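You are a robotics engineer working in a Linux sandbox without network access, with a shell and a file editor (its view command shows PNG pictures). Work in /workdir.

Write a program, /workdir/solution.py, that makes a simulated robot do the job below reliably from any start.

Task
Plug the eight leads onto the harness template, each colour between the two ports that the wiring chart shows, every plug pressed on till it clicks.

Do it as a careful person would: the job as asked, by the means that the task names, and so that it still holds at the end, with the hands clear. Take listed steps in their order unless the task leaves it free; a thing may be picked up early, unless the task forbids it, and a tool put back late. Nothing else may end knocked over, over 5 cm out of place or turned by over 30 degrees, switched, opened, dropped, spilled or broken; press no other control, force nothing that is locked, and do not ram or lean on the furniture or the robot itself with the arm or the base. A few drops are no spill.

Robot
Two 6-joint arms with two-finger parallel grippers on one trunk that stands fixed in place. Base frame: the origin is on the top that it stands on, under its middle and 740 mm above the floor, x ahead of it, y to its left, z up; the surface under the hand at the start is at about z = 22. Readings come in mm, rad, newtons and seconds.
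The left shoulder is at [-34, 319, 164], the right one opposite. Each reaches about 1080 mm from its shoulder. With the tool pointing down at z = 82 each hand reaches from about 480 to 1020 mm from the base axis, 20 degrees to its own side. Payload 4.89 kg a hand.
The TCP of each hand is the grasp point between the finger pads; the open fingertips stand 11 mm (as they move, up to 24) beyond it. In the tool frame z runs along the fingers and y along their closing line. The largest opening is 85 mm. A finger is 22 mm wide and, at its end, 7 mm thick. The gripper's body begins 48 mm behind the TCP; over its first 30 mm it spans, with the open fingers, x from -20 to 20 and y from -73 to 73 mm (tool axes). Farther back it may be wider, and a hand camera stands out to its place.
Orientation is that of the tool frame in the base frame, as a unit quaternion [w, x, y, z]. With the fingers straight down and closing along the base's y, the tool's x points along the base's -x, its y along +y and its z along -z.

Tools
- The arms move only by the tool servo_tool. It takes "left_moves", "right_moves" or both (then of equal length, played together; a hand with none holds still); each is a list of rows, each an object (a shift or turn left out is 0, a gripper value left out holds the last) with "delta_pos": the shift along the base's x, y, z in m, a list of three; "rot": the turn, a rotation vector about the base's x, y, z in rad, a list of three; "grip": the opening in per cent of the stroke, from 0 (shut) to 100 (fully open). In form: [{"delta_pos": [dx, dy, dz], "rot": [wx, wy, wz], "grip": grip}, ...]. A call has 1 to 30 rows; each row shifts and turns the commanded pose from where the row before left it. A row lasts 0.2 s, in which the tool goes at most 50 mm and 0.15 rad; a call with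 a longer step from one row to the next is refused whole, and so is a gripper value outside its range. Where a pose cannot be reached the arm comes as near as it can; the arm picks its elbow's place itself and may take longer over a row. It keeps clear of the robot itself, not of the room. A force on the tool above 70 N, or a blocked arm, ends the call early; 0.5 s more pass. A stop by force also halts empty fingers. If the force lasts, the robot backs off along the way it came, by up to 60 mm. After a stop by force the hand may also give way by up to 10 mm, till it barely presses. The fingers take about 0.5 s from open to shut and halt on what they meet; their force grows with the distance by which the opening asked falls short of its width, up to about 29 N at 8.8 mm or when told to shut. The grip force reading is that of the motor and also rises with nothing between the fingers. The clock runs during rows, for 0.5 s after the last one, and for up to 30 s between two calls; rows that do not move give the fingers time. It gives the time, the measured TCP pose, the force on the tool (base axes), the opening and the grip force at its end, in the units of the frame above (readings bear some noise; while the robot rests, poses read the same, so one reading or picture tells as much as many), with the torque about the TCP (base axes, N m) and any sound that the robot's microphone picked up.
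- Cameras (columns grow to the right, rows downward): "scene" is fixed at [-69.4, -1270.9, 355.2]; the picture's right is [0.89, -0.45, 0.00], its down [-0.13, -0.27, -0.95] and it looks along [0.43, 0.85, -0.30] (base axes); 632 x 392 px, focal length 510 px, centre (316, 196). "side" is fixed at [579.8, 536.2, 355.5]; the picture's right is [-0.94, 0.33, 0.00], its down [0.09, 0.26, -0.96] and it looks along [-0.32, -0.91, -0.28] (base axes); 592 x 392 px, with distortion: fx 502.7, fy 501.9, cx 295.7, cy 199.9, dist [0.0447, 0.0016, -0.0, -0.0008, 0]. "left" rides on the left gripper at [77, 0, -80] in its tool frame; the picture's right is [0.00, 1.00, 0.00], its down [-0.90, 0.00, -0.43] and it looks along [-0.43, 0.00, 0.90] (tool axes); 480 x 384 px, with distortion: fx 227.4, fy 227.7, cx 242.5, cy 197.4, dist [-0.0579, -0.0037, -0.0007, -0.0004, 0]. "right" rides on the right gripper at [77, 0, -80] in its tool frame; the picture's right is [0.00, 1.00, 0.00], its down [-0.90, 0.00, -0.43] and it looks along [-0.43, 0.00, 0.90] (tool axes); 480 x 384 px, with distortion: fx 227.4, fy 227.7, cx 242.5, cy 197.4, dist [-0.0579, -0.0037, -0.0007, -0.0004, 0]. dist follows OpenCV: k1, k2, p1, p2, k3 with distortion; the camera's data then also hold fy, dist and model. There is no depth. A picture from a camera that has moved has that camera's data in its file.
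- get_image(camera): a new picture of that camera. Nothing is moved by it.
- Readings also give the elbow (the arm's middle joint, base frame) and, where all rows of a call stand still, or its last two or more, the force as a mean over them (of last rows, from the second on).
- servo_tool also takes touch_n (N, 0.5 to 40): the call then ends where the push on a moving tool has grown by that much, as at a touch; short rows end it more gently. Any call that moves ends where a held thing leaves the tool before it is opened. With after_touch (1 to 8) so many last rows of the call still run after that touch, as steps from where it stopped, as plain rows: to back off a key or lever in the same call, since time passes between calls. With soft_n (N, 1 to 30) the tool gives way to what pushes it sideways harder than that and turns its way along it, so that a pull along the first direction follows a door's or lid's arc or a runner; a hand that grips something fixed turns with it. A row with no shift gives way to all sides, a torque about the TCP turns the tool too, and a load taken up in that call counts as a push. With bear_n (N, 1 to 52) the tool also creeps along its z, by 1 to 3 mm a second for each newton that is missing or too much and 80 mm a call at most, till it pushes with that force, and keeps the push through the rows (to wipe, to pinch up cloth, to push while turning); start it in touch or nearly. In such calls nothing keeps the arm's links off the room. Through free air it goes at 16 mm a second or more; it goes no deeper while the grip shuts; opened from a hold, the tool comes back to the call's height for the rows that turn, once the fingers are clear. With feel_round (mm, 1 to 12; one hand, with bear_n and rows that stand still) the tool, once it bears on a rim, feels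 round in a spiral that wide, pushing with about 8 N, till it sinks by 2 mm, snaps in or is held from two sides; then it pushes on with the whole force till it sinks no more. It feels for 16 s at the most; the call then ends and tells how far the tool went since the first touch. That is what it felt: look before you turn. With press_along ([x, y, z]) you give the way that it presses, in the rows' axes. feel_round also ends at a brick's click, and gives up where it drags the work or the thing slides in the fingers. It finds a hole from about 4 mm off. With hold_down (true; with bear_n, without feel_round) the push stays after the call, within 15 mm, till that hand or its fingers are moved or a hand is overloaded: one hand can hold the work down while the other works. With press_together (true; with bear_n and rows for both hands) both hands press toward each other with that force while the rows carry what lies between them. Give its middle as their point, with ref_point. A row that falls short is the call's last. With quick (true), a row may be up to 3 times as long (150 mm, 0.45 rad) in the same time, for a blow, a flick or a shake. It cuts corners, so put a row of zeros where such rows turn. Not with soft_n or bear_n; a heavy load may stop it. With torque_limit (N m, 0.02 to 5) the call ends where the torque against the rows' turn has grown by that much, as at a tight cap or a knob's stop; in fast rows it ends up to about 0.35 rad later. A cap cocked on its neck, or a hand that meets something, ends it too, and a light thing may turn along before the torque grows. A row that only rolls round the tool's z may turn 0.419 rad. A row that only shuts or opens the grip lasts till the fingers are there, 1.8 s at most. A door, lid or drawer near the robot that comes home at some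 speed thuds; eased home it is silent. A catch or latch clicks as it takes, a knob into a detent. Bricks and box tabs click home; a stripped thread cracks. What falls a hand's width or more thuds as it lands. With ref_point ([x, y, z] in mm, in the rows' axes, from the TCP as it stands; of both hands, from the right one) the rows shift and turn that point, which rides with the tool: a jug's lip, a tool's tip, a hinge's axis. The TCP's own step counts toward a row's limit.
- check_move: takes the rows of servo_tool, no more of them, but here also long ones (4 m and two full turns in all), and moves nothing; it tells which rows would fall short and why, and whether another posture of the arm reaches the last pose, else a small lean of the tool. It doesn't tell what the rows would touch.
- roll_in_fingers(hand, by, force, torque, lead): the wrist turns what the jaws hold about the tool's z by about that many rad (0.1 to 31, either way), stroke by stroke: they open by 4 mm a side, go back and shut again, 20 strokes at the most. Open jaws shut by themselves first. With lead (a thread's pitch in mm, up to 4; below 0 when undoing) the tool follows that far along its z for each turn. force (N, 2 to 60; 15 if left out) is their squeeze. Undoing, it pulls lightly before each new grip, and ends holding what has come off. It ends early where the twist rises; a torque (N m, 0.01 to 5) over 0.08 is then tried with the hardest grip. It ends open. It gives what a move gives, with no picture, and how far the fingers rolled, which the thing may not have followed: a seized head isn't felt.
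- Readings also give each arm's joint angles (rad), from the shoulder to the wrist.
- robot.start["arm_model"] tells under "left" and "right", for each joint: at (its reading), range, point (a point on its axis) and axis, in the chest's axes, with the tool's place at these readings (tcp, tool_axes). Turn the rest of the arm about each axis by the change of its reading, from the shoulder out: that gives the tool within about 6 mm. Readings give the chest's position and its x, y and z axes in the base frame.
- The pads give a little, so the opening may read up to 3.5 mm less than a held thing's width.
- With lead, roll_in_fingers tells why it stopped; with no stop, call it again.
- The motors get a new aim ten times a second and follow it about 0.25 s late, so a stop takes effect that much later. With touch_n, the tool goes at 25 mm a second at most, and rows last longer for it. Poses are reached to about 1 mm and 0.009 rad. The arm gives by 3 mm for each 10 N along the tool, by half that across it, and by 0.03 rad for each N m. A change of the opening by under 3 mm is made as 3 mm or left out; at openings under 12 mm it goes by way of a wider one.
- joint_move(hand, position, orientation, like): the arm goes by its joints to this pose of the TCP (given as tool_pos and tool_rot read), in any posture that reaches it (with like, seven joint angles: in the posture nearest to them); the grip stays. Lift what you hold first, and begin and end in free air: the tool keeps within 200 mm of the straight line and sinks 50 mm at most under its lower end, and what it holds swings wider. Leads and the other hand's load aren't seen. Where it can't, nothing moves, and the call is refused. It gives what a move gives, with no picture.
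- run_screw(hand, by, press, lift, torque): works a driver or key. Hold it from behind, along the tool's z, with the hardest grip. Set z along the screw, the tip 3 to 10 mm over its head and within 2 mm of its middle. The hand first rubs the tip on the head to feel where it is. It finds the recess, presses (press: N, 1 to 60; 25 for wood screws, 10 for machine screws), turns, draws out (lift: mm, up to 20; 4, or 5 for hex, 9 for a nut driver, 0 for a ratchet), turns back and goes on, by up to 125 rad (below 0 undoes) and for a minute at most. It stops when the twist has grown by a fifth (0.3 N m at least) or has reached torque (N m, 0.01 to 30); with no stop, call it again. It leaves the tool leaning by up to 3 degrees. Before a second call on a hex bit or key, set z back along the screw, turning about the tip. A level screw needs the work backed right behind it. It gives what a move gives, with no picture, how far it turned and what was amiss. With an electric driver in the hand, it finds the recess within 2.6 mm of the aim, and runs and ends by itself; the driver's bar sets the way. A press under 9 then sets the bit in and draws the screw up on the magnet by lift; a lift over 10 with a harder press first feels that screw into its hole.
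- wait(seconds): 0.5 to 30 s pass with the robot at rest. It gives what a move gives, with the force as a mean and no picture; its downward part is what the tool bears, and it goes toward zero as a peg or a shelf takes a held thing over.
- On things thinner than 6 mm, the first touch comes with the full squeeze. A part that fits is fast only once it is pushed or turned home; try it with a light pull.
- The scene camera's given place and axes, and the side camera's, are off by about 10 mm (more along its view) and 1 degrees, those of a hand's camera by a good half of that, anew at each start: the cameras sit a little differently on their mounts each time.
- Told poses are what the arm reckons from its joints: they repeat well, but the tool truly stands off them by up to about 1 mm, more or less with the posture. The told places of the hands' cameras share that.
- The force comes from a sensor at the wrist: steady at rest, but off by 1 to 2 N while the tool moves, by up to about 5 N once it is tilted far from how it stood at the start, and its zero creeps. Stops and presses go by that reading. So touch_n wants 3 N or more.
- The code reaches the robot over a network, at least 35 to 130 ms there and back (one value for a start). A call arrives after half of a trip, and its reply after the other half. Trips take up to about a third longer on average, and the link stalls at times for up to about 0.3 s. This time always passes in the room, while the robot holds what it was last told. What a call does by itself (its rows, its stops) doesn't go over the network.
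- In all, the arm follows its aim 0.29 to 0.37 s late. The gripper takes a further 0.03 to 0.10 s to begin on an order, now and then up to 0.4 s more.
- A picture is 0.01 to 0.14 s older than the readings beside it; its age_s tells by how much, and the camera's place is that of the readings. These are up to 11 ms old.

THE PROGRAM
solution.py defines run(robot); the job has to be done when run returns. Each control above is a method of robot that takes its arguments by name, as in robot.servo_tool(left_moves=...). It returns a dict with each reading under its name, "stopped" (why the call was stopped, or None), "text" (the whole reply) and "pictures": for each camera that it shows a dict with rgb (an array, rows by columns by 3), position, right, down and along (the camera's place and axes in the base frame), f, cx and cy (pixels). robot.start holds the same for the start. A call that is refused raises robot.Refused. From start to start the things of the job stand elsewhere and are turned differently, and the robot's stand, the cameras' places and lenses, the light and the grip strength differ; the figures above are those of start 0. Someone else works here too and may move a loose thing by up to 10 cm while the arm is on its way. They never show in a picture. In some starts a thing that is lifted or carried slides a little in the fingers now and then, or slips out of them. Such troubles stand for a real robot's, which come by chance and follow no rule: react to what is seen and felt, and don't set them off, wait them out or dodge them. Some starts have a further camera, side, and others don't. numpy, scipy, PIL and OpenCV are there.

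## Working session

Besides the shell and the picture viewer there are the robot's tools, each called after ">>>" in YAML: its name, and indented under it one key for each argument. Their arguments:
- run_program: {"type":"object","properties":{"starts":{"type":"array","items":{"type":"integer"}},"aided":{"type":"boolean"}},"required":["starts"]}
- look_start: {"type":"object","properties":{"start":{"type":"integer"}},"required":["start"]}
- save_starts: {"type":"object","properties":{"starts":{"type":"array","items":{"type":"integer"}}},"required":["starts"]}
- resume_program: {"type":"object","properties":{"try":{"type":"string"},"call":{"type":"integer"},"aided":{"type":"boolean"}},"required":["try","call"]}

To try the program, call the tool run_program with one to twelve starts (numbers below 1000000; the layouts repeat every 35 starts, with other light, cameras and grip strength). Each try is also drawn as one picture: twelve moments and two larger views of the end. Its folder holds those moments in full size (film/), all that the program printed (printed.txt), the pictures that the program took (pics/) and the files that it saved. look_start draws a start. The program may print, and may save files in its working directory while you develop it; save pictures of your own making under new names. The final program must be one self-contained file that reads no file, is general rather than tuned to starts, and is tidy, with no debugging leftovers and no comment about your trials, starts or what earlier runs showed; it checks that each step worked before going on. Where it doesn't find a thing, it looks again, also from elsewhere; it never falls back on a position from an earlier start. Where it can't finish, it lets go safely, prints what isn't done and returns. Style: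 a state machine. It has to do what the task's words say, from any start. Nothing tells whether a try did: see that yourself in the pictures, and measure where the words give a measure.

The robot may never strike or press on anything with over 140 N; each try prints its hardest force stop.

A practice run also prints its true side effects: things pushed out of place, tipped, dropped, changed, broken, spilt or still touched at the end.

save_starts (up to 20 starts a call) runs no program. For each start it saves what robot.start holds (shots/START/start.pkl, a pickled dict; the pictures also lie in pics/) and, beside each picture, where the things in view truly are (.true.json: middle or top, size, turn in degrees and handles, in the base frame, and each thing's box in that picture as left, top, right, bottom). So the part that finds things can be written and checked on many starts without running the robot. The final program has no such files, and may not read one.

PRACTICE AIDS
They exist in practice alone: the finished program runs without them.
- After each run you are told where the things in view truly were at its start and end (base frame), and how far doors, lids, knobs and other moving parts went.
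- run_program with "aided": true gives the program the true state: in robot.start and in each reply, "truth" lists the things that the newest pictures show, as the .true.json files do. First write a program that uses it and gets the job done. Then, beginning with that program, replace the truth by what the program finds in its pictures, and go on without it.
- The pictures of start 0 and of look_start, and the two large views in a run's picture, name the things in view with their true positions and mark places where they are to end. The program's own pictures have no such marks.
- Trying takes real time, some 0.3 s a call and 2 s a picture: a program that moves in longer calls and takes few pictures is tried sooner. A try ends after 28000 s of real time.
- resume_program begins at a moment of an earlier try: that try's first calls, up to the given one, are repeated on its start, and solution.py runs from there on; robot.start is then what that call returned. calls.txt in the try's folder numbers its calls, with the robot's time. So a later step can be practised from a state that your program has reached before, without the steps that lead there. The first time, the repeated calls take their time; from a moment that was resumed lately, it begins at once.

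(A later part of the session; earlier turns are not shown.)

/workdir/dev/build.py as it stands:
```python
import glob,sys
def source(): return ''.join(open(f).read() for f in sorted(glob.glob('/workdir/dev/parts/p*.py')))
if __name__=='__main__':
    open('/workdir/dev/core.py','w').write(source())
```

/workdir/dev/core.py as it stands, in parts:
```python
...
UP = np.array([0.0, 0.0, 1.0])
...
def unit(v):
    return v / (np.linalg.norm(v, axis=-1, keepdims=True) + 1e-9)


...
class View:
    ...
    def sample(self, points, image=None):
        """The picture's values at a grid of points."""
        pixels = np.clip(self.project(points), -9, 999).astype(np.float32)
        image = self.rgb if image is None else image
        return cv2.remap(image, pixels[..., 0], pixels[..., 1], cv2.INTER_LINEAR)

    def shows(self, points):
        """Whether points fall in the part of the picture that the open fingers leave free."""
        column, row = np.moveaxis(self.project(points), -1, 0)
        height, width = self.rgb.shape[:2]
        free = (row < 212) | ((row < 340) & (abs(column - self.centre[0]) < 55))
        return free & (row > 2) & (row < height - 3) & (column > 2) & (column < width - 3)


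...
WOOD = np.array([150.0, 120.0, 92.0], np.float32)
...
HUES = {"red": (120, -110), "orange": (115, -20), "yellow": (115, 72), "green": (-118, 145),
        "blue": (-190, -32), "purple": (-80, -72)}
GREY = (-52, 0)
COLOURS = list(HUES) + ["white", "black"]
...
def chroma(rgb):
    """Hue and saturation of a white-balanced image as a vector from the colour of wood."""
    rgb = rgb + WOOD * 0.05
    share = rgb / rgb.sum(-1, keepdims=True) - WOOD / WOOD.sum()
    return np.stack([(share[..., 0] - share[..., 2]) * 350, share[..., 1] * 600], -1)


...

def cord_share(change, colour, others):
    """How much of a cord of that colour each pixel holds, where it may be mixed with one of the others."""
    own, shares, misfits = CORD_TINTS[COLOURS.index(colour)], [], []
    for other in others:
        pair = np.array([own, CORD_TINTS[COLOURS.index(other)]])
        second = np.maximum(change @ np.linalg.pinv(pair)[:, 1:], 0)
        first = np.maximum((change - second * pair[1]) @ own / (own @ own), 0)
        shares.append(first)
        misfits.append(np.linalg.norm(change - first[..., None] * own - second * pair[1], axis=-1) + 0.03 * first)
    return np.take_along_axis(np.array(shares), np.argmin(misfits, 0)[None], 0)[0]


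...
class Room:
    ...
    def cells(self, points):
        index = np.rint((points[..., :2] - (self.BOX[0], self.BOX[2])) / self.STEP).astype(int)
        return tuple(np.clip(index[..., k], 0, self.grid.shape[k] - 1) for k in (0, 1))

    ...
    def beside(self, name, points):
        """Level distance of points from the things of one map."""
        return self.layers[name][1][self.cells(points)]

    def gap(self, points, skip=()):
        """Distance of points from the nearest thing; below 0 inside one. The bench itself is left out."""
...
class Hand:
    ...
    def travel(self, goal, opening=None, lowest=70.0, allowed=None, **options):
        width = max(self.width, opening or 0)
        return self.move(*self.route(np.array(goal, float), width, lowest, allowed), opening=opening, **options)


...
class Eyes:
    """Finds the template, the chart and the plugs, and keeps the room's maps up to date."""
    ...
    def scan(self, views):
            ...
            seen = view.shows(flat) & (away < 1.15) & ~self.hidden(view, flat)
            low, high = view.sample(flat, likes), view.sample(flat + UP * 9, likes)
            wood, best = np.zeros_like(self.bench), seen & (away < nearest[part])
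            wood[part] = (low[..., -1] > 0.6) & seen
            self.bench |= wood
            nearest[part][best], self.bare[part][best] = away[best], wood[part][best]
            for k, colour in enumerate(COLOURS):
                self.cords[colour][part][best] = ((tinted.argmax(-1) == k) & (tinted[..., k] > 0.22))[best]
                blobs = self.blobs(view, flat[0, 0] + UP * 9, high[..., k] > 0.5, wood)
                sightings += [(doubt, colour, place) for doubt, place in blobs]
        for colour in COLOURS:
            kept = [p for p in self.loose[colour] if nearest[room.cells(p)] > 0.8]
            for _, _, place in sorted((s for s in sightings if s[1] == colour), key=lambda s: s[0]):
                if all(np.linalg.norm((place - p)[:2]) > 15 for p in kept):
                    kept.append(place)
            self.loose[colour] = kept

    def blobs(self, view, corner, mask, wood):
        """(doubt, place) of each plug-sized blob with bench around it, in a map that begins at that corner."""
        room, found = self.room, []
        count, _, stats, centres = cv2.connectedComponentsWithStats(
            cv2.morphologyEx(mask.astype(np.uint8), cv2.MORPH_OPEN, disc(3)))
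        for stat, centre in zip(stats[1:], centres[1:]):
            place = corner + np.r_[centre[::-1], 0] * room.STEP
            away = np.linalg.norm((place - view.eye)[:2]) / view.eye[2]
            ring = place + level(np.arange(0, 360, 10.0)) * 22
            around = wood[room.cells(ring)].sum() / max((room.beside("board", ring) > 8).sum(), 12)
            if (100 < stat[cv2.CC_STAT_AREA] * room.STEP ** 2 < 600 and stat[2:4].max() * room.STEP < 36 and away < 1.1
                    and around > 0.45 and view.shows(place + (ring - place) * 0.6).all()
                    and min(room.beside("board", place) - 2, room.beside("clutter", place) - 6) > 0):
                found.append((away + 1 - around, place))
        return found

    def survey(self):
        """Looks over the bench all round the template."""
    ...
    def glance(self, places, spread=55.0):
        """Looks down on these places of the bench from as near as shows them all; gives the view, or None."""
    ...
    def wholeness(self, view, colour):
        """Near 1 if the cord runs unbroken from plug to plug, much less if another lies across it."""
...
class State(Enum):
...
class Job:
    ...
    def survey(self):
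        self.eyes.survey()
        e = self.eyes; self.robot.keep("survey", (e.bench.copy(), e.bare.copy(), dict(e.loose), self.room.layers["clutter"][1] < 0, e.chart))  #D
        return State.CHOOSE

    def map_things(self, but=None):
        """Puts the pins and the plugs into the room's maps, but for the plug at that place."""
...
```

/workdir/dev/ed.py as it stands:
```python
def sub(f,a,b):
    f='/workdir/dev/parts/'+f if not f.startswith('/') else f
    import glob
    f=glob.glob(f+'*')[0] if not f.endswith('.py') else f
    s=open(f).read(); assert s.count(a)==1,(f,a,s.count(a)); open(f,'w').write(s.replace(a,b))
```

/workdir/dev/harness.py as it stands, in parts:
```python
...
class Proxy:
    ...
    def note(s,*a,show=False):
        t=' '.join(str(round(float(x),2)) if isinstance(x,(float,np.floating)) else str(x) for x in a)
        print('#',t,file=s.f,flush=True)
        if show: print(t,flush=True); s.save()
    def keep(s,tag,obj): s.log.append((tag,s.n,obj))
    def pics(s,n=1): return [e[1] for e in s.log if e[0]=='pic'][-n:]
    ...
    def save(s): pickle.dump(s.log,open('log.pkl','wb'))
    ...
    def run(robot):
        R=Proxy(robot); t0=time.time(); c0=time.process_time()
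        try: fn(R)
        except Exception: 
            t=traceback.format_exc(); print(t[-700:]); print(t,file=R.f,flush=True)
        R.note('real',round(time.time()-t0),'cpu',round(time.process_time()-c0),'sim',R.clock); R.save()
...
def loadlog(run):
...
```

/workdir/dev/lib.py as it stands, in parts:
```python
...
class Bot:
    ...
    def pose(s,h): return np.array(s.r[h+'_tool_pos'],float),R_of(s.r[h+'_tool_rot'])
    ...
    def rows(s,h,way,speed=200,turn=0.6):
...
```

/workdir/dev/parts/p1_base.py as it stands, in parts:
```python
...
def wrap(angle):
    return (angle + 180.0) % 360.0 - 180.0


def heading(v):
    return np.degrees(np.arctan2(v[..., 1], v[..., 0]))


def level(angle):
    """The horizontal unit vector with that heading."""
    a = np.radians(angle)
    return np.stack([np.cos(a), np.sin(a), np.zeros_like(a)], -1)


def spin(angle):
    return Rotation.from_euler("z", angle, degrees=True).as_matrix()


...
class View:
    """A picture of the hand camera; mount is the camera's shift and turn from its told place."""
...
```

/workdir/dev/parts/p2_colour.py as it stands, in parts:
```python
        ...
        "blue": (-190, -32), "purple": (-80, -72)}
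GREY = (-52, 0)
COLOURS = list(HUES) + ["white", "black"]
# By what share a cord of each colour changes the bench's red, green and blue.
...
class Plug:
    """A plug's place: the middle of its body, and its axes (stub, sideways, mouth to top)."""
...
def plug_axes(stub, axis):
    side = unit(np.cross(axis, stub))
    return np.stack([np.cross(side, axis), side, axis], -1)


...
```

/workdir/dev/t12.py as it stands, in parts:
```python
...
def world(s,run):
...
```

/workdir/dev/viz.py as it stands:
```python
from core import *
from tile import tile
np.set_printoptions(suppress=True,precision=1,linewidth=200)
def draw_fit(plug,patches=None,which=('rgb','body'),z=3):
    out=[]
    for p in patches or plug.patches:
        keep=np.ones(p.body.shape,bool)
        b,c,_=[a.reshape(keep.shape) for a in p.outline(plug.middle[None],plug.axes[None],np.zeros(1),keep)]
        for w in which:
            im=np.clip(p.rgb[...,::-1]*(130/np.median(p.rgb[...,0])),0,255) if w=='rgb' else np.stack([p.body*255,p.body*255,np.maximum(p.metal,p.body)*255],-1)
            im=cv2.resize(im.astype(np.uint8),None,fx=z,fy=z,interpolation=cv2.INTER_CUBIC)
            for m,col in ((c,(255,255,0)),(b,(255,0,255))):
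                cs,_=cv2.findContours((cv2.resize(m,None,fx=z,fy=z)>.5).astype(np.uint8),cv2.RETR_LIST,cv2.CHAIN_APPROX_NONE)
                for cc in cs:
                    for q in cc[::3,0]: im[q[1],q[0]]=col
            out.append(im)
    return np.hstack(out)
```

```bash
cd /workdir/dev; cat > dry.py <<'E'
from t12 import *
import time,collections,traceback
WIRING=dict(red=('battery','preamp 9v'),black=('jack','preamp out'),orange=('preamp in','volume out'),purple=('tone','volume t'),green=('switch out','volume in'),blue=('bridge','switch b'),yellow=('middle','switch m'),white=('neck','switch n'))
class Fake:
    class Refused(Exception): pass
    def __init__(s,start,verbose):
        s.start=start; s.p=np.array(start['right_tool_pos'],float); w,x,y,z=start['right_tool_rot']; s.R=Rotation.from_quat([x,y,z,w]); s.op=85; s.t=0; s.v=verbose; s.lines=[]; s.pressing=False
    def servo_tool(s,right_moves=(),**k):
        for r in right_moves:
            d=np.array(r.get('delta_pos',[0,0,0]))*1000; w=np.array(r.get('rot',[0,0,0])); assert np.linalg.norm(d)<=50 and np.linalg.norm(w)<=.15
            s.p+=d; s.R=Rotation.from_rotvec(w)*s.R; s.t+=max(.2,np.linalg.norm(d)/25*('touch_n' in k))
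            if 'grip' in r: s.op=r['grip']*.85 or (16 if len(right_moves)==1 else 0)
        st=None; tx=''; s.t+=.6
        if 'feel_round' in k: s.p[2]-=8; st='it sank'; tx='heard: snap'; s.t+=7
        x,y,z,w=s.R.as_quat()
        return {'right_tool_pos':s.p.copy(),'right_tool_rot':[w,x,y,z],'right_opening':s.op,'right_contact_force':[0,0,0],'right_grasp_force':30,'stopped':st,'text':tx}
    def note(s,*a,**k):
        t=' '.join(str(round(float(x),1)) if isinstance(x,(float,np.floating)) else str(x) for x in a); s.lines.append(t)
        if s.v or a[0]=='!!': print(t)
    def keep(s,*a): pass
    snap=keep; exam=keep
    def pics(s,n): return []
    def plan(s,j): s.note('plan',j.plug.middle,j.plug.tilt,j.grasp.pose,j.grasp.cover,j.plan and (j.plan.port,round(j.plan.yaw),round(j.plan.cost,1),j.plan.spot))
def setup(run,verbose=False):
    s=int(run.split('start')[1]); H,E,L,P=world(s,'../runs/'+run)
    sv=[e for e in L if e[0]=='survey'][0]; ns=[n for n in P.order if n<=sv[1]][-7:]
    R=Fake(H.robot.start,verbose); H.robot=R
    it=iter(ns); lf=E.look_from; E.look_from=lambda *a,**k: View(P[next(it)],H.mount); E.bench[:]=False; del H.room.layers['clutter']; E.survey()
    E.look_from=lambda pose,lowest=70.: H.travel(pose,opening=STROKE,lowest=lowest,rest=1)
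    J=Job(R); J.hand,J.eyes,J.room=H,E,H.room
    E.wiring=WIRING; E.find_wiring=lambda:None; E.survey=lambda:None
    J.make_room=lambda:State.READ_CHART
    return J,H,E,R
def dry(run,seed,verbose=False,plying=.4):
    rng=np.random.default_rng(seed); J,H,E,R=setup(run,verbose)
    E.scan=lambda v:None
    def examine(colour,place,floor=0.):
        import core; keep=core.fit_plug; core.fit_plug=lambda *a:None
        try: Eyes.examine(E,colour,place)
        finally: core.fit_plug=keep
        l=J.lead; h=heading(l.anchor-place)+rng.normal()*30 if l.seated else rng.uniform(0,360)
        if rng.random()>(plying if not l.moves or J.grasp.cover else 1): return Plug(place*[1,1,0]+12*UP,plug_axes(level(h),UP))
        if l.moves and not J.grasp.cover: return Plug(place*[1,1,0]+8*UP,spin(J.set_yaw-J.grasp.pose[3])@J.plug.axes)
        a=level(h+rng.choice([-90,90])); r=np.radians(rng.choice([-20,10,40,80]))
        return Plug(place*[1,1,0]+8*UP,plug_axes(level(h)*np.cos(r)+UP*np.sin(r),a))
    E.examine=examine; sa=J.set_aside
    def set_aside():
        r=sa(); J.set_yaw=H.pose[3]; return r
    J.set_aside=set_aside
    t=time.time(); J.run(); c=collections.Counter(l.split()[1] for l in R.lines if l.startswith('=='))
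    print(run,seed,'cpu',round(time.time()-t),'sim',round(R.t),'aside',c['SET_ASIDE'],[l.split()[2][:3] for l in R.lines if l.startswith('== LAY')],[l[7:14] for l in R.lines if l.startswith('layout')])
if __name__=='__main__':
    for s in sys.argv[2:]: dry('013_start'+s,int(sys.argv[1]),len(sys.argv)==3)
E
OMP_NUM_THREADS=1 python dry.py 0 0 2>&1 | cut -c1-200 | head -70
```

```text
== MAKE_ROOM None
== READ_CHART None
== SURVEY None
== CHOOSE None
options white-1:0.6 red-1:0.9 blue-1:2.0 purple+1:3.2 yellow+1:5.5 green-1:9.6
== LOCATE white
plan [405.1  10.7  12. ] 0.0 [405.1  10.7   4.5   5.9   0. ] 14.0 ('switch n', 75, np.float64(0.1), array([335.2, -60.2,   0. ]))
== PICK white
== LAY_OUT white
layout 1 6 20.0
== PLUG_IN white
felt [0.  0.  4.1] heard: snap
== PRESS white
== CHOOSE white
options white-1:-99.1 red-1:0.9 purple+1:1.9 blue-1:2.0 green-1:2.7 yellow+1:4.6
== LOCATE white
plan [335.2 -60.2  12. ] 0.0 [335.2 -60.2   4.5 106.2   0. ] 14.0 ('neck', -123, np.float64(0.3), None)
== PICK white
== BRING white
== PLUG_IN white
felt [0.  0.  4.1] heard: snap
== PRESS white
== CHOOSE white
options red-1:0.9 yellow-1:1.4 green-1:1.9 purple+1:1.9 blue-1:2.0 yellow+1:4.6
== LOCATE red
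plan [ 395.5 -177.4   12. ] 0.0 [ 395.5 -177.4    4.5  -97.4    0. ] 14.0 ('preamp 9v', -90, np.float64(1.5), array([ 435.5, -675.2,    0. ]))
== PICK red
== LAY_OUT red
layout 1 6 32.0
== PLUG_IN red
felt [0.  0.  4.1] heard: snap
== PRESS red
== CHOOSE red
options red-1:-98.6 yellow-1:1.4 green-1:1.9 purple+1:1.9 blue-1:2.0 yellow+1:4.6
== LOCATE red
plan [ 435.5 -675.2   12. ] 0.0 [ 436.3 -667.2    7.4   84.   -15. ] 13.1 ('battery', -157, np.float64(3.2), None)
== PICK red
== BRING red
== PLUG_IN red
felt [0.  0.  4.1] heard: snap
== PRESS red
== CHOOSE red
options yellow-1:1.4 green-1:1.9 purple+1:1.9 black-1:2.0 blue-1:2.0 yellow+1:4.6
== LOCATE yellow
plan [ 362.7 -771.    12. ] 0.0 [ 362.7 -771.     4.5    1.     0. ] 14.0 ('switch m', 18, np.float64(0.7), array([452.4, -80.9,   0. ]))
== PICK yellow
== LAY_OUT yellow
layout 1 6 44.0
== PLUG_IN yellow
felt [0.  0.  4.1] heard: snap
== PRESS yellow
== CHOOSE yellow
options yellow-1:-94.7 green-1:1.9 purple+1:1.9 black-1:2.0 blue-1:2.0 orange-1:10.8
== LOCATE yellow
plan [452.4 -80.9  12. ] 0.0 [452.4 -80.9   4.5  55.1   0. ] 14.0 ('middle', -141, np.float64(-0.0), None)
== PICK yellow
== BRING yellow
== PLUG_IN yellow
felt [0.  0.  4.1] heard: snap
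== PRESS yellow
== CHOOSE yellow
options green-1:1.9 purple+1:1.9 black-1:2.0 blue-1:2.0 orange-1:10.8 green+1:11.1
== LOCATE green
plan [ 413.1 -704.4   12. ] 0.0 [ 413.1 -704.4    4.5   63.2    0. ] 14.0 ('volume in', 25, np.float64(0.2), array([443.4, -82.9,   0. ]))
== PICK green
== LAY_OUT green
layout 1 6 16.0
== PLUG_IN green
felt [0.  0.  4.1] heard: snap
== PRESS green
```

```bash
cd /workdir/dev; cat > e3.py <<'E'
from ed import sub
sub('p5','''        for colour in COLOURS:
            kept = [p for p in self.loose[colour] if nearest[room.cells(p)] > 0.8]
            for _, _, place in sorted((s for s in sightings if s[1] == colour), key=lambda s: s[0]):
                if all(np.linalg.norm((place - p)[:2]) > 15 for p in kept):
                    kept.append(place)
            self.loose[colour] = kept
''','''        for colour in COLOURS:
            kept = [p for p in self.loose[colour] if nearest[room.cells(p)] > 0.8]
            rivals = [p for other in HUES for p in self.loose[other] if colour not in HUES]
            for _, _, place in sorted((s for s in sightings if s[1] == colour), key=lambda s: s[0]):
                if all(np.linalg.norm((place - p)[:2]) > gap for ps, gap in ((kept, 15), (rivals, 12)) for p in ps):
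                    kept.append(place)
            self.loose[colour] = kept
''')
E
python e3.py; python build.py; (OMP_NUM_THREADS=1 python dry.py 1 0 2 5 11 12 > /tmp/d1 2>&1 &  OMP_NUM_THREADS=1 python dry.py 2 14 16 17 19 > /tmp/d2 2>&1; wait); cut -c1-250 /tmp/d1 /tmp/d2
cat > t17.py <<'E'
from dry import *
for s in (0,2,5,11,12,14,16,17,19):
    J,H,E,R=setup(f'013_start{s}'); print(s,{c:[tuple(p[:2].round().astype(int).tolist()) for p in E.loose[c]] for c in COLOURS if len(E.loose[c])!=2})
E
python t17.py
```

```text
All eight leads are plugged on.
013_start0 1 cpu 17 sim 1209 aside 9 ['whi', 'red', 'yel', 'gre', 'bla', 'ora', 'pur', 'blu'] ['1 6 20.', '1 6 20.', '1 6 32.', '1 6 16.', '1 6 0.0', '1 6 52.', '1 6 -56', '1 6 40.']
All eight leads are plugged on.
013_start2 1 cpu 17 sim 1199 aside 9 ['red', 'whi', 'bla', 'ora', 'pur', 'yel', 'gre', 'blu'] ['1 6 -8.', '1 6 0.0', '1 6 4.0', '1 6 48.', '1 6 -56', '1 6 56.', '1 6 20.', '1 6 40.']
All eight leads are plugged on.
013_start5 1 cpu 14 sim 1119 aside 6 ['red', 'whi', 'yel', 'gre', 'blu', 'bla', 'ora', 'pur'] ['1 6 12.', '1 6 -20', '1 6 44.', '1 6 16.', '1 6 60.', '1 6 4.0', '1 6 44.', '1 6 44.']
All eight leads are plugged on.
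013_start11 1 cpu 15 sim 1183 aside 7 ['red', 'whi', 'yel', 'gre', 'blu', 'ora', 'bla', 'pur'] ['1 6 36.', '1 6 -20', '1 6 44.', '1 6 16.', '1 6 56.', '1 6 52.', '1 6 4.0', '1 6 44.']
All eight leads are plugged on.
013_start12 1 cpu 13 sim 1085 aside 3 ['red', 'whi', 'bla', 'ora', 'pur', 'yel', 'gre', 'blu'] ['1 6 32.', '1 6 36.', '1 6 36.', '1 6 48.', '1 6 -52', '1 6 36.', '1 6 20.', '1 6 40.']
All eight leads are plugged on.
013_start14 2 cpu 13 sim 1022 aside 1 ['whi', 'red', 'yel', 'gre', 'blu', 'ora', 'bla', 'pur'] ['1 6 16.', '1 6 32.', '1 6 32.', '1 6 16.', '1 6 60.', '1 6 40.', '1 6 16.', '1 6 48.']
!! LOCATE blue no plug of that colour can be got at
All eight leads are plugged on.
013_start16 2 cpu 19 sim 1184 aside 9 ['whi', 'red', 'yel', 'gre', 'pur', 'bla', 'ora', 'blu'] ['1 6 -12', '1 6 -24', '1 6 28.', '1 6 16.', '1 6 -56', '1 6 20.', '1 6 52.', '1 6 40.']
All eight leads are plugged on.
013_start17 2 cpu 13 sim 1017 aside 1 ['red', 'whi', 'yel', 'bla', 'ora', 'pur', 'gre', 'blu'] ['1 6 -12', '1 6 -24', '1 6 28.', '1 6 48.', '1 6 56.', '1 3 -56', '1 6 16.', '1 6 44.']
All eight leads are plugged on.
013_start19 2 cpu 13 sim 1016 aside 1 ['whi', 'red', 'yel', 'gre', 'blu', 'ora', 'bla', 'pur'] ['1 6 -12', '1 6 -12', '1 6 36.', '1 6 16.', '1 6 56.', '1 6 44.', '1 6 4.0', '1 6 56.']
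0 {'blue': [(174, -651), (406, 10), (425, -641), (244, 41)]}
2 {'blue': [(559, -734), (295, -614), (346, 9)], 'white': [(507, 207), (443, -104), (278, -104), (478, 112), (508, 106)], 'black': [(317, -58), (471, -4), (314, -572), (452, -570), (415, -571)]}
5 {'blue': [(217, -14), (167, -653), (444, -661), (373, 22)]}
11 {'blue': [(463, -18), (139, -654), (425, -624)], 'white': [(505, 202), (337, -103), (173, -122), (477, 110), (509, 106)], 'black': [(266, -56), (415, -125), (516, -408)]}
12 {'white': [(509, 205), (302, -191), (143, -227), (512, 106), (478, 111)]}
14 {'blue': [(205, -580), (119, 4), (488, -634), (283, 13)], 'white': [(281, -66), (131, -130), (492, -528)]}
16 {'blue': [(287, -582)], 'black': [(211, -54), (375, -54), (270, -572), (246, 80)]}
17 {'blue': [(383, -51), (103, -725), (370, -616), (225, -7)], 'white': [(457, 202), (265, -86), (420, -142), (458, 103), (430, 109)], 'black': [(184, -69), (348, -63), (418, -579), (442, -577)]}
19 {'orange': [(236, -689), (475, -776), (75, -851)], 'blue': [(552, -711), (263, -623), (395, -18), (230, -12)], 'white': [(507, 201), (445, -116), (297, -184), (511, 106), (479, 109)]}
```

```bash
cd /workdir/dev; cat > e4.py <<'E'
from ed import sub
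sub('p5','''                blobs = self.blobs(view, flat[0, 0] + UP * 9, high[..., k] > 0.5, wood)
''','''                blobs = self.blobs(view, rgb, colour, flat[0, 0] + UP * 9, high[..., k] > 0.5, wood)
''')
sub('p5','''    def blobs(self, view, corner, mask, wood):''','''    def blobs(self, view, rgb, colour, corner, mask, wood):''')
sub('p5','''            if (100 < stat[cv2.CC_STAT_AREA] * room.STEP ** 2 < 600 and stat[2:4].max() * room.STEP < 36 and away < 1.1
                    and around > 0.45 and view.shows(place + (ring - place) * 0.6).all()
                    and min(room.beside("board", place) - 2, room.beside("clutter", place) - 6) > 0):
                found.append((away + 1 - around, place))
''','''            if not (100 < stat[cv2.CC_STAT_AREA] * room.STEP ** 2 < 600 and stat[2:4].max() * room.STEP < 36
                    and away < 1.1 and around > 0.4 and view.shows(place + (ring - place) * 0.6).all()
                    and min(room.beside("board", place) - 2, room.beside("clutter", place) - 4) > 0):
                continue
            tone = np.median(view.sample((place + (ring - place) * 0.15)[None], rgb)[0], 0)
            alike = np.linalg.norm(view.sample(ring[None], rgb)[0] - tone, axis=1) < 0.2 * np.linalg.norm(tone)
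            if DBG: DBG.append((colour, place, away, around, tone, chroma(tone), alike.mean()))
            if alike.mean() < 0.2 and colour_of(tone) == colour:
                found.append((away + 1 - around, place))
''')
sub('p2','''def cord_share(''','''DBG = []
def colour_of(tone):
    """The lead whose plug comes nearest to a white-balanced tone."""
    tint = chroma(tone)
    if np.linalg.norm(tint - np.array(GREY) * 0.8) < 35:
        return "white" if tone[2] > WOOD[2] * 1.05 else "black"
    return max(HUES, key=lambda colour: unit(np.array(HUES[colour], float)) @ tint)


def cord_share(''')
E
python e4.py; python build.py
cat > t17.py <<'E'
from dry import *
import core,glob
core.DBG.append(None); rows=collections.defaultdict(list)
for run in ['013_start%d'%s for s in (0,2,5,11,12,14,16,17,19)]+['014_start7','012_start3','012_start4','012_start6']:
    del core.DBG[1:]
    try: J,H,E,R=setup(run)
    except Exception as e: print(run,e); continue
    print(run,{c:[tuple(p[:2].round().astype(int).tolist()) for p in E.loose[c]] for c in COLOURS if len(E.loose[c])!=2})
    for c,p,away,around,tone,ch,al in core.DBG[1:]:
        rows[c].append((colour_of(tone)==c,al<.2,np.degrees(np.arctan2(ch[1],ch[0]))%360,np.linalg.norm(ch),ch[0],ch[1],tone[2],al,around))
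for c,r in rows.items():
    r=np.array(r)
    for name,m in (('ok',(r[:,0]>0)&(r[:,1]>0)),('colour',r[:,0]==0),('alike',(r[:,0]>0)&(r[:,1]==0))):
        if m.any(): print(c,name,m.sum(),'min',r[m,2:].min(0).round(1),'max',r[m,2:].max(0).round(1))
E
python t17.py
```

```text
013_start0 {}
013_start2 {'white': [(507, 207), (443, -104), (278, -104)]}
013_start5 {'blue': [(167, -653), (444, -661), (212, -14), (373, 22)], 'black': [(273, -46), (417, -123), (356, -852), (252, -852)]}
013_start11 {'purple': [(463, -18), (284, -2), (568, -370)], 'white': [(505, 202), (337, -103), (173, -122)]}
013_start12 {'white': [(509, 205), (302, -191), (143, -227)], 'black': [(344, -54)]}
013_start14 {}
013_start16 {'blue': [(287, -582)], 'black': [(375, -54)]}
013_start17 {'blue': [(103, -725), (370, -616), (225, -7)], 'purple': [(384, -51)], 'white': [(457, 202), (265, -86), (420, -142)]}
013_start19 {'orange': [(236, -689), (475, -776), (75, -851)], 'white': [(507, 201), (445, -116), (297, -184)], 'black': [(331, -59)]}
014_start7 {'black': [(399, -63)]}
012_start3 list index out of range
012_start4 list index out of range
012_start6 list index out of range
red ok 46 min [ 307.8   91.4   57.6 -118.1   16.     0.     0.6] max [325.8 170.2 140.7 -71.   96.9   0.    1.2]
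blue ok 36 min [ 187.8   85.5 -196.   -40.3  130.4    0.     0.7] max [205.6 198.7 -77.7 -18.7 306.4   0.    1.2]
blue colour 13 min [206.5  80.7 -91.8 -52.5  90.7   0.    0.4] max [212.1 105.2 -71.9 -36.3 298.1   0.4   0.9]
purple ok 31 min [206.1  80.6 -98.5 -77.  158.9   0.    0.4] max [220.1 125.1 -71.9 -36.3 297.7   0.    1. ]
purple colour 2 min [203.5  85.5 -80.  -35.8 265.7   0.    0.9] max [204.7  87.2 -77.7 -34.7 305.    0.    0.9]
white ok 37 min [175.4  42.2 -68.9  -2.8 184.    0.    0.6] max [183.   68.9 -42.1   4.  328.8   0.    1.1]
white colour 15 min [203.6  80.6 -88.4 -54.5  90.    0.    0.5] max [214.5  99.4 -71.9 -34.9 306.2   0.2   1. ]
white alike 39 min [160.8  27.3 -54.2  -1.9 168.7   0.2   0.4] max [182.   54.2 -25.8  10.5 272.4   0.4   0.9]
black ok 27 min [172.4  10.  -66.9 -19.4  14.6   0.    0.4] max [196.2  69.7  -9.9   2.5  95.8   0.1   1. ]
black colour 42 min [  6.2  10.7 -76.6  -3.8  18.1   0.    0.5] max [356.1  76.6  25.1   7.5 176.6   0.9   1. ]
yellow ok 30 min [31.4 84.3 67.9 47.6  4.6  0.   0.6] max [ 38.3 138.8 115.8  76.5  47.1   0.    1. ]
green ok 35 min [ 127.1   97.6 -113.6   67.4   49.5    0.     0.6] max [136.3 181.8 -70.6 142.4 112.8   0.    0.9]
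orange ok 38 min [342.2  49.8  48.  -22.8   9.    0.    0.5] max [358.  139.4 137.5  -1.8  95.4   0.1   1. ]
```

```bash
cd /workdir/dev; cat > e5.py <<'E'
from ed import sub
sub('p2','''def colour_of(tone):
    """The lead whose plug comes nearest to a white-balanced tone."""
    tint = chroma(tone)
    if np.linalg.norm(tint - np.array(GREY) * 0.8) < 35:
        return "white" if tone[2] > WOOD[2] * 1.05 else "black"
    return max(HUES, key=lambda colour: unit(np.array(HUES[colour], float)) @ tint)
''','''def could_be(tone, colour):
    """Whether a white-balanced tone may be that of a plug of that colour."""
    tint = chroma(tone)
    if colour not in HUES:
        return np.linalg.norm(tint) < 78
    return colour == min(PLUG_HUES, key=lambda other: abs(wrap(PLUG_HUES[other] - heading(tint))))
''')
sub('p2','''GREY = (-52, 0)
''','''PLUG_HUES = {"red": 317, "orange": 350, "yellow": 35, "green": 131, "blue": 189, "purple": 210}
GREY = (-52, 0)
''')
sub('p5','colour_of(tone) == colour','could_be(tone, colour)')
sub('/workdir/dev/dry.py',"E.bench[:]=False;","E.bench[:]=False; E.loose={c:[] for c in COLOURS};")
sub('/workdir/dev/t17.py',"colour_of(tone)==c","could_be(tone,c)")
sub('/workdir/dev/t17.py',",'012_start3','012_start4','012_start6'","")
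E
python e5.py; python build.py; python t17.py | grep -v '^[rygo]'
cat > t18.py <<'E'
from dry import *
J,H,E,R=setup('013_start16'); L,P=loadlog('../runs/013_start16')
sv=[e for e in L if e[0]=='survey'][0]; ns=[n for n in P.order if n<=sv[1]][-7:]
print([(t['name'],t.get('middle')) for t in P[ns[-1]]['truth'] if 'blue' in t['name']], E.chart, E.board)
r=E.room; m=np.dstack([E.bare*255,(r.layers['clutter'][1]<0)*255,(r.layers['edge'][1]<0)*255]).astype(np.uint8)[::-1,::-1]
cv2.imwrite('a.png',np.hstack([cv2.resize(m,None,fx=384/m.shape[0],fy=384/m.shape[0]),P[ns[-1]]['rgb'][...,::-1]]))
E
python t18.py
```

```text
013_start0 {}
013_start2 {'black': [(317, -58), (471, -4), (314, -572), (452, -570), (415, -571)]}
013_start5 {'black': [(273, -46), (417, -123), (356, -852), (252, -852)]}
013_start11 {'purple': [(463, -18), (284, -2), (568, -370)]}
013_start12 {}
013_start14 {}
013_start16 {'blue': [(287, -582)], 'black': [(211, -54), (375, -54), (270, -572), (246, 80)]}
013_start17 {'black': [(184, -69), (348, -63), (418, -579), (442, -577)]}
013_start19 {'orange': [(236, -689), (475, -776), (75, -851)]}
014_start7 {'black': [(236, -42), (399, -63), (356, -576)]}
blue ok 33 min [ 187.8  121.1 -196.   -32.7  130.4    0.     0.7] max [ 190.3  198.7 -119.6  -18.7  237.4    0.     1.2]
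blue colour 16 min [203.4  80.7 -91.8 -52.5  90.7   0.    0.4] max [212.1 105.2 -71.9 -34.7 306.4   0.4   1. ]
purple ok 33 min [203.5  80.6 -98.5 -77.  158.9   0.    0.4] max [220.1 125.1 -71.9 -34.7 305.    0.    1. ]
white ok 37 min [175.4  42.2 -68.9  -2.8 184.    0.    0.6] max [183.   68.9 -42.1   4.  328.8   0.    1.1]
white colour 15 min [203.6  80.6 -88.4 -54.5  90.    0.    0.5] max [214.5  99.4 -71.9 -34.9 306.2   0.2   1. ]
white alike 39 min [160.8  27.3 -54.2  -1.9 168.7   0.2   0.4] max [182.   54.2 -25.8  10.5 272.4   0.4   0.9]
black ok 58 min [  6.2  10.  -76.6 -19.4  14.6   0.    0.4] max [356.1  76.6  25.1   7.5 157.3   0.2   1. ]
black alike 11 min [175.4  41.3 -75.9  -3.8 118.3   0.2   0.5] max [183.5  75.9 -41.2   3.3 176.6   0.9   1. ]
[('blue lead', None), ('blue plug', None), ('blue plug', None)] [ 546.3 -396.2    0.4] [ 371.3 -384.1   22.8   -0. ]
```

View /workdir/dev/a.png

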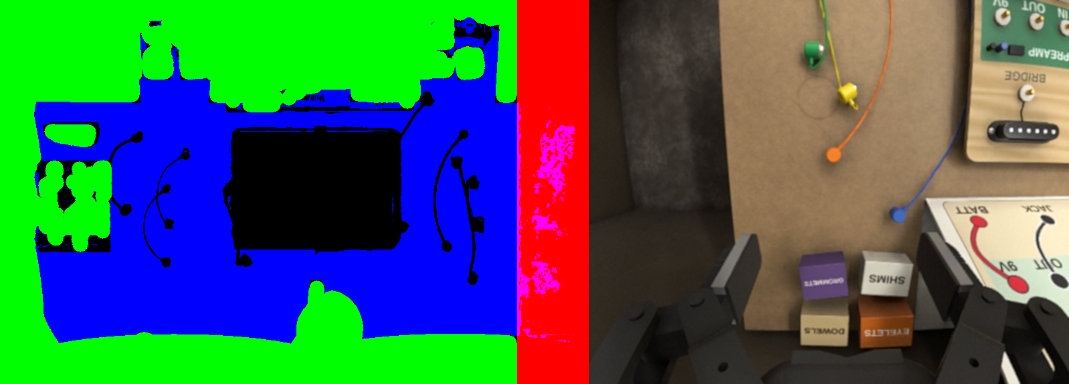

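```bash
cd /workdir/dev; cat > e6.py <<'E'
from ed import sub
sub('p5','''            if DBG: DBG.append((colour, place, away, around, tone, chroma(tone), alike.mean()))
''','')
sub('p2','DBG = []\n','')
sub('p2','return np.linalg.norm(tint) < 78','return np.linalg.norm(tint) < 78 and tint[0] < -15')
sub('p5','found.append((away + 1 - around, place))','found.append((away + 1 - around + 2 * alike.mean(), place))')
sub('p5','((170, 315), (30, 315), (-110, 315), (10, 0), (-110, -315), (30, -315), (170, -335))','((195, 325), (45, 315), (-105, 315), (10, 0), (-105, -315), (45, -315), (195, -335))')
sub('p7','eyes.glance(eyes.loose[lead.colour]) if','eyes.glance(eyes.loose[lead.colour][:2]) if')
sub('p7','''        for place in sorted(places, key=lambda p: -min(self.room.gap(p[None], ("loose",))[0], 60)):''','''        for place in sorted(places[:2], key=lambda p: -min(self.room.gap(p[None], ("loose",))[0], 60)) + places[2:]:''')
E
python e6.py; python build.py
cat > t17.py <<'E'
from dry import *
for run in ['013_start%d'%s for s in (0,2,5,11,12,14,16,17,19)]+['014_start7']:
    J,H,E,R=setup(run)
    print(run,{c:[tuple(p[:2].round().astype(int).tolist()) for p in E.loose[c]] for c in COLOURS if len(E.loose[c])!=2})
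    if run in('013_start0','013_start2','013_start12','013_start17'):
        L,P=loadlog('../runs/'+run); sv=[e for e in L if e[0]=='survey'][0]; ns=[n for n in P.order if n<=sv[1]][-7:]
        out=[]
        for c in COLOURS:
            for n in ns:
                v=View(P[n],H.mount)
                if len(E.loose[c])>1 and v.shows(np.array(E.loose[c][:2])).all(): out.append((c,round(float(E.wholeness(v,c)),2)))
        print(out)
E
python t17.py; df -h /workdir | tail -1; du -sh ../runs
```

```text
013_start0 {}
[('red', 0.51), ('red', 0.66), ('orange', 0.0), ('green', 0.69), ('blue', 0.0), ('purple', 0.44), ('black', 0.72), ('black', 0.0)]
013_start2 {}
[('red', 0.76), ('orange', 0.0), ('yellow', 0.0), ('green', 0.5), ('blue', 0.0), ('purple', 0.14), ('purple', 0.0), ('white', 0.38), ('white', 0.53), ('black', 0.0)]
013_start5 {}
013_start11 {'purple': [(463, -18), (284, -2), (568, -370)]}
013_start12 {}
[('red', 0.67), ('orange', 0.0), ('purple', 0.49), ('black', 0.8)]
013_start14 {}
013_start16 {'blue': [(287, -582)], 'black': [(211, -54), (375, -54), (246, 80)]}
013_start17 {}
[('orange', 0.36), ('green', 0.0), ('purple', 0.7), ('purple', 0.0), ('black', 0.82), ('black', 0.77)]
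013_start19 {'orange': [(236, -689), (475, -776), (75, -851)]}
014_start7 {}
/dev/vda        252G  2.2G   79G   3% /
697M	../runs
```

```bash
cd /workdir/dev; cat > e7.py <<'E'
from ed import sub
sub('p7','''        return State.CHOOSE

    def map_things''','''        for c in COLOURS:  #D
            if len(e.loose[c]) > 1 and e.glance(e.loose[c][:2]):  #D
                self.robot.keep("whole", (c, self.robot.pics(1), {c: list(p) for c, p in e.loose.items()}, None))  #D
        return State.CHOOSE

    def map_things''')
sub('/workdir/dev/harness.py',"""        if show: print(t,flush=True); s.save()""","""        if show: print(t,flush=True)
        if a[0]=='!!' or a[:2]==('==','CHOOSE'): s.save()""")
E
python e7.py; python build.py
```

```text
(no output)
```

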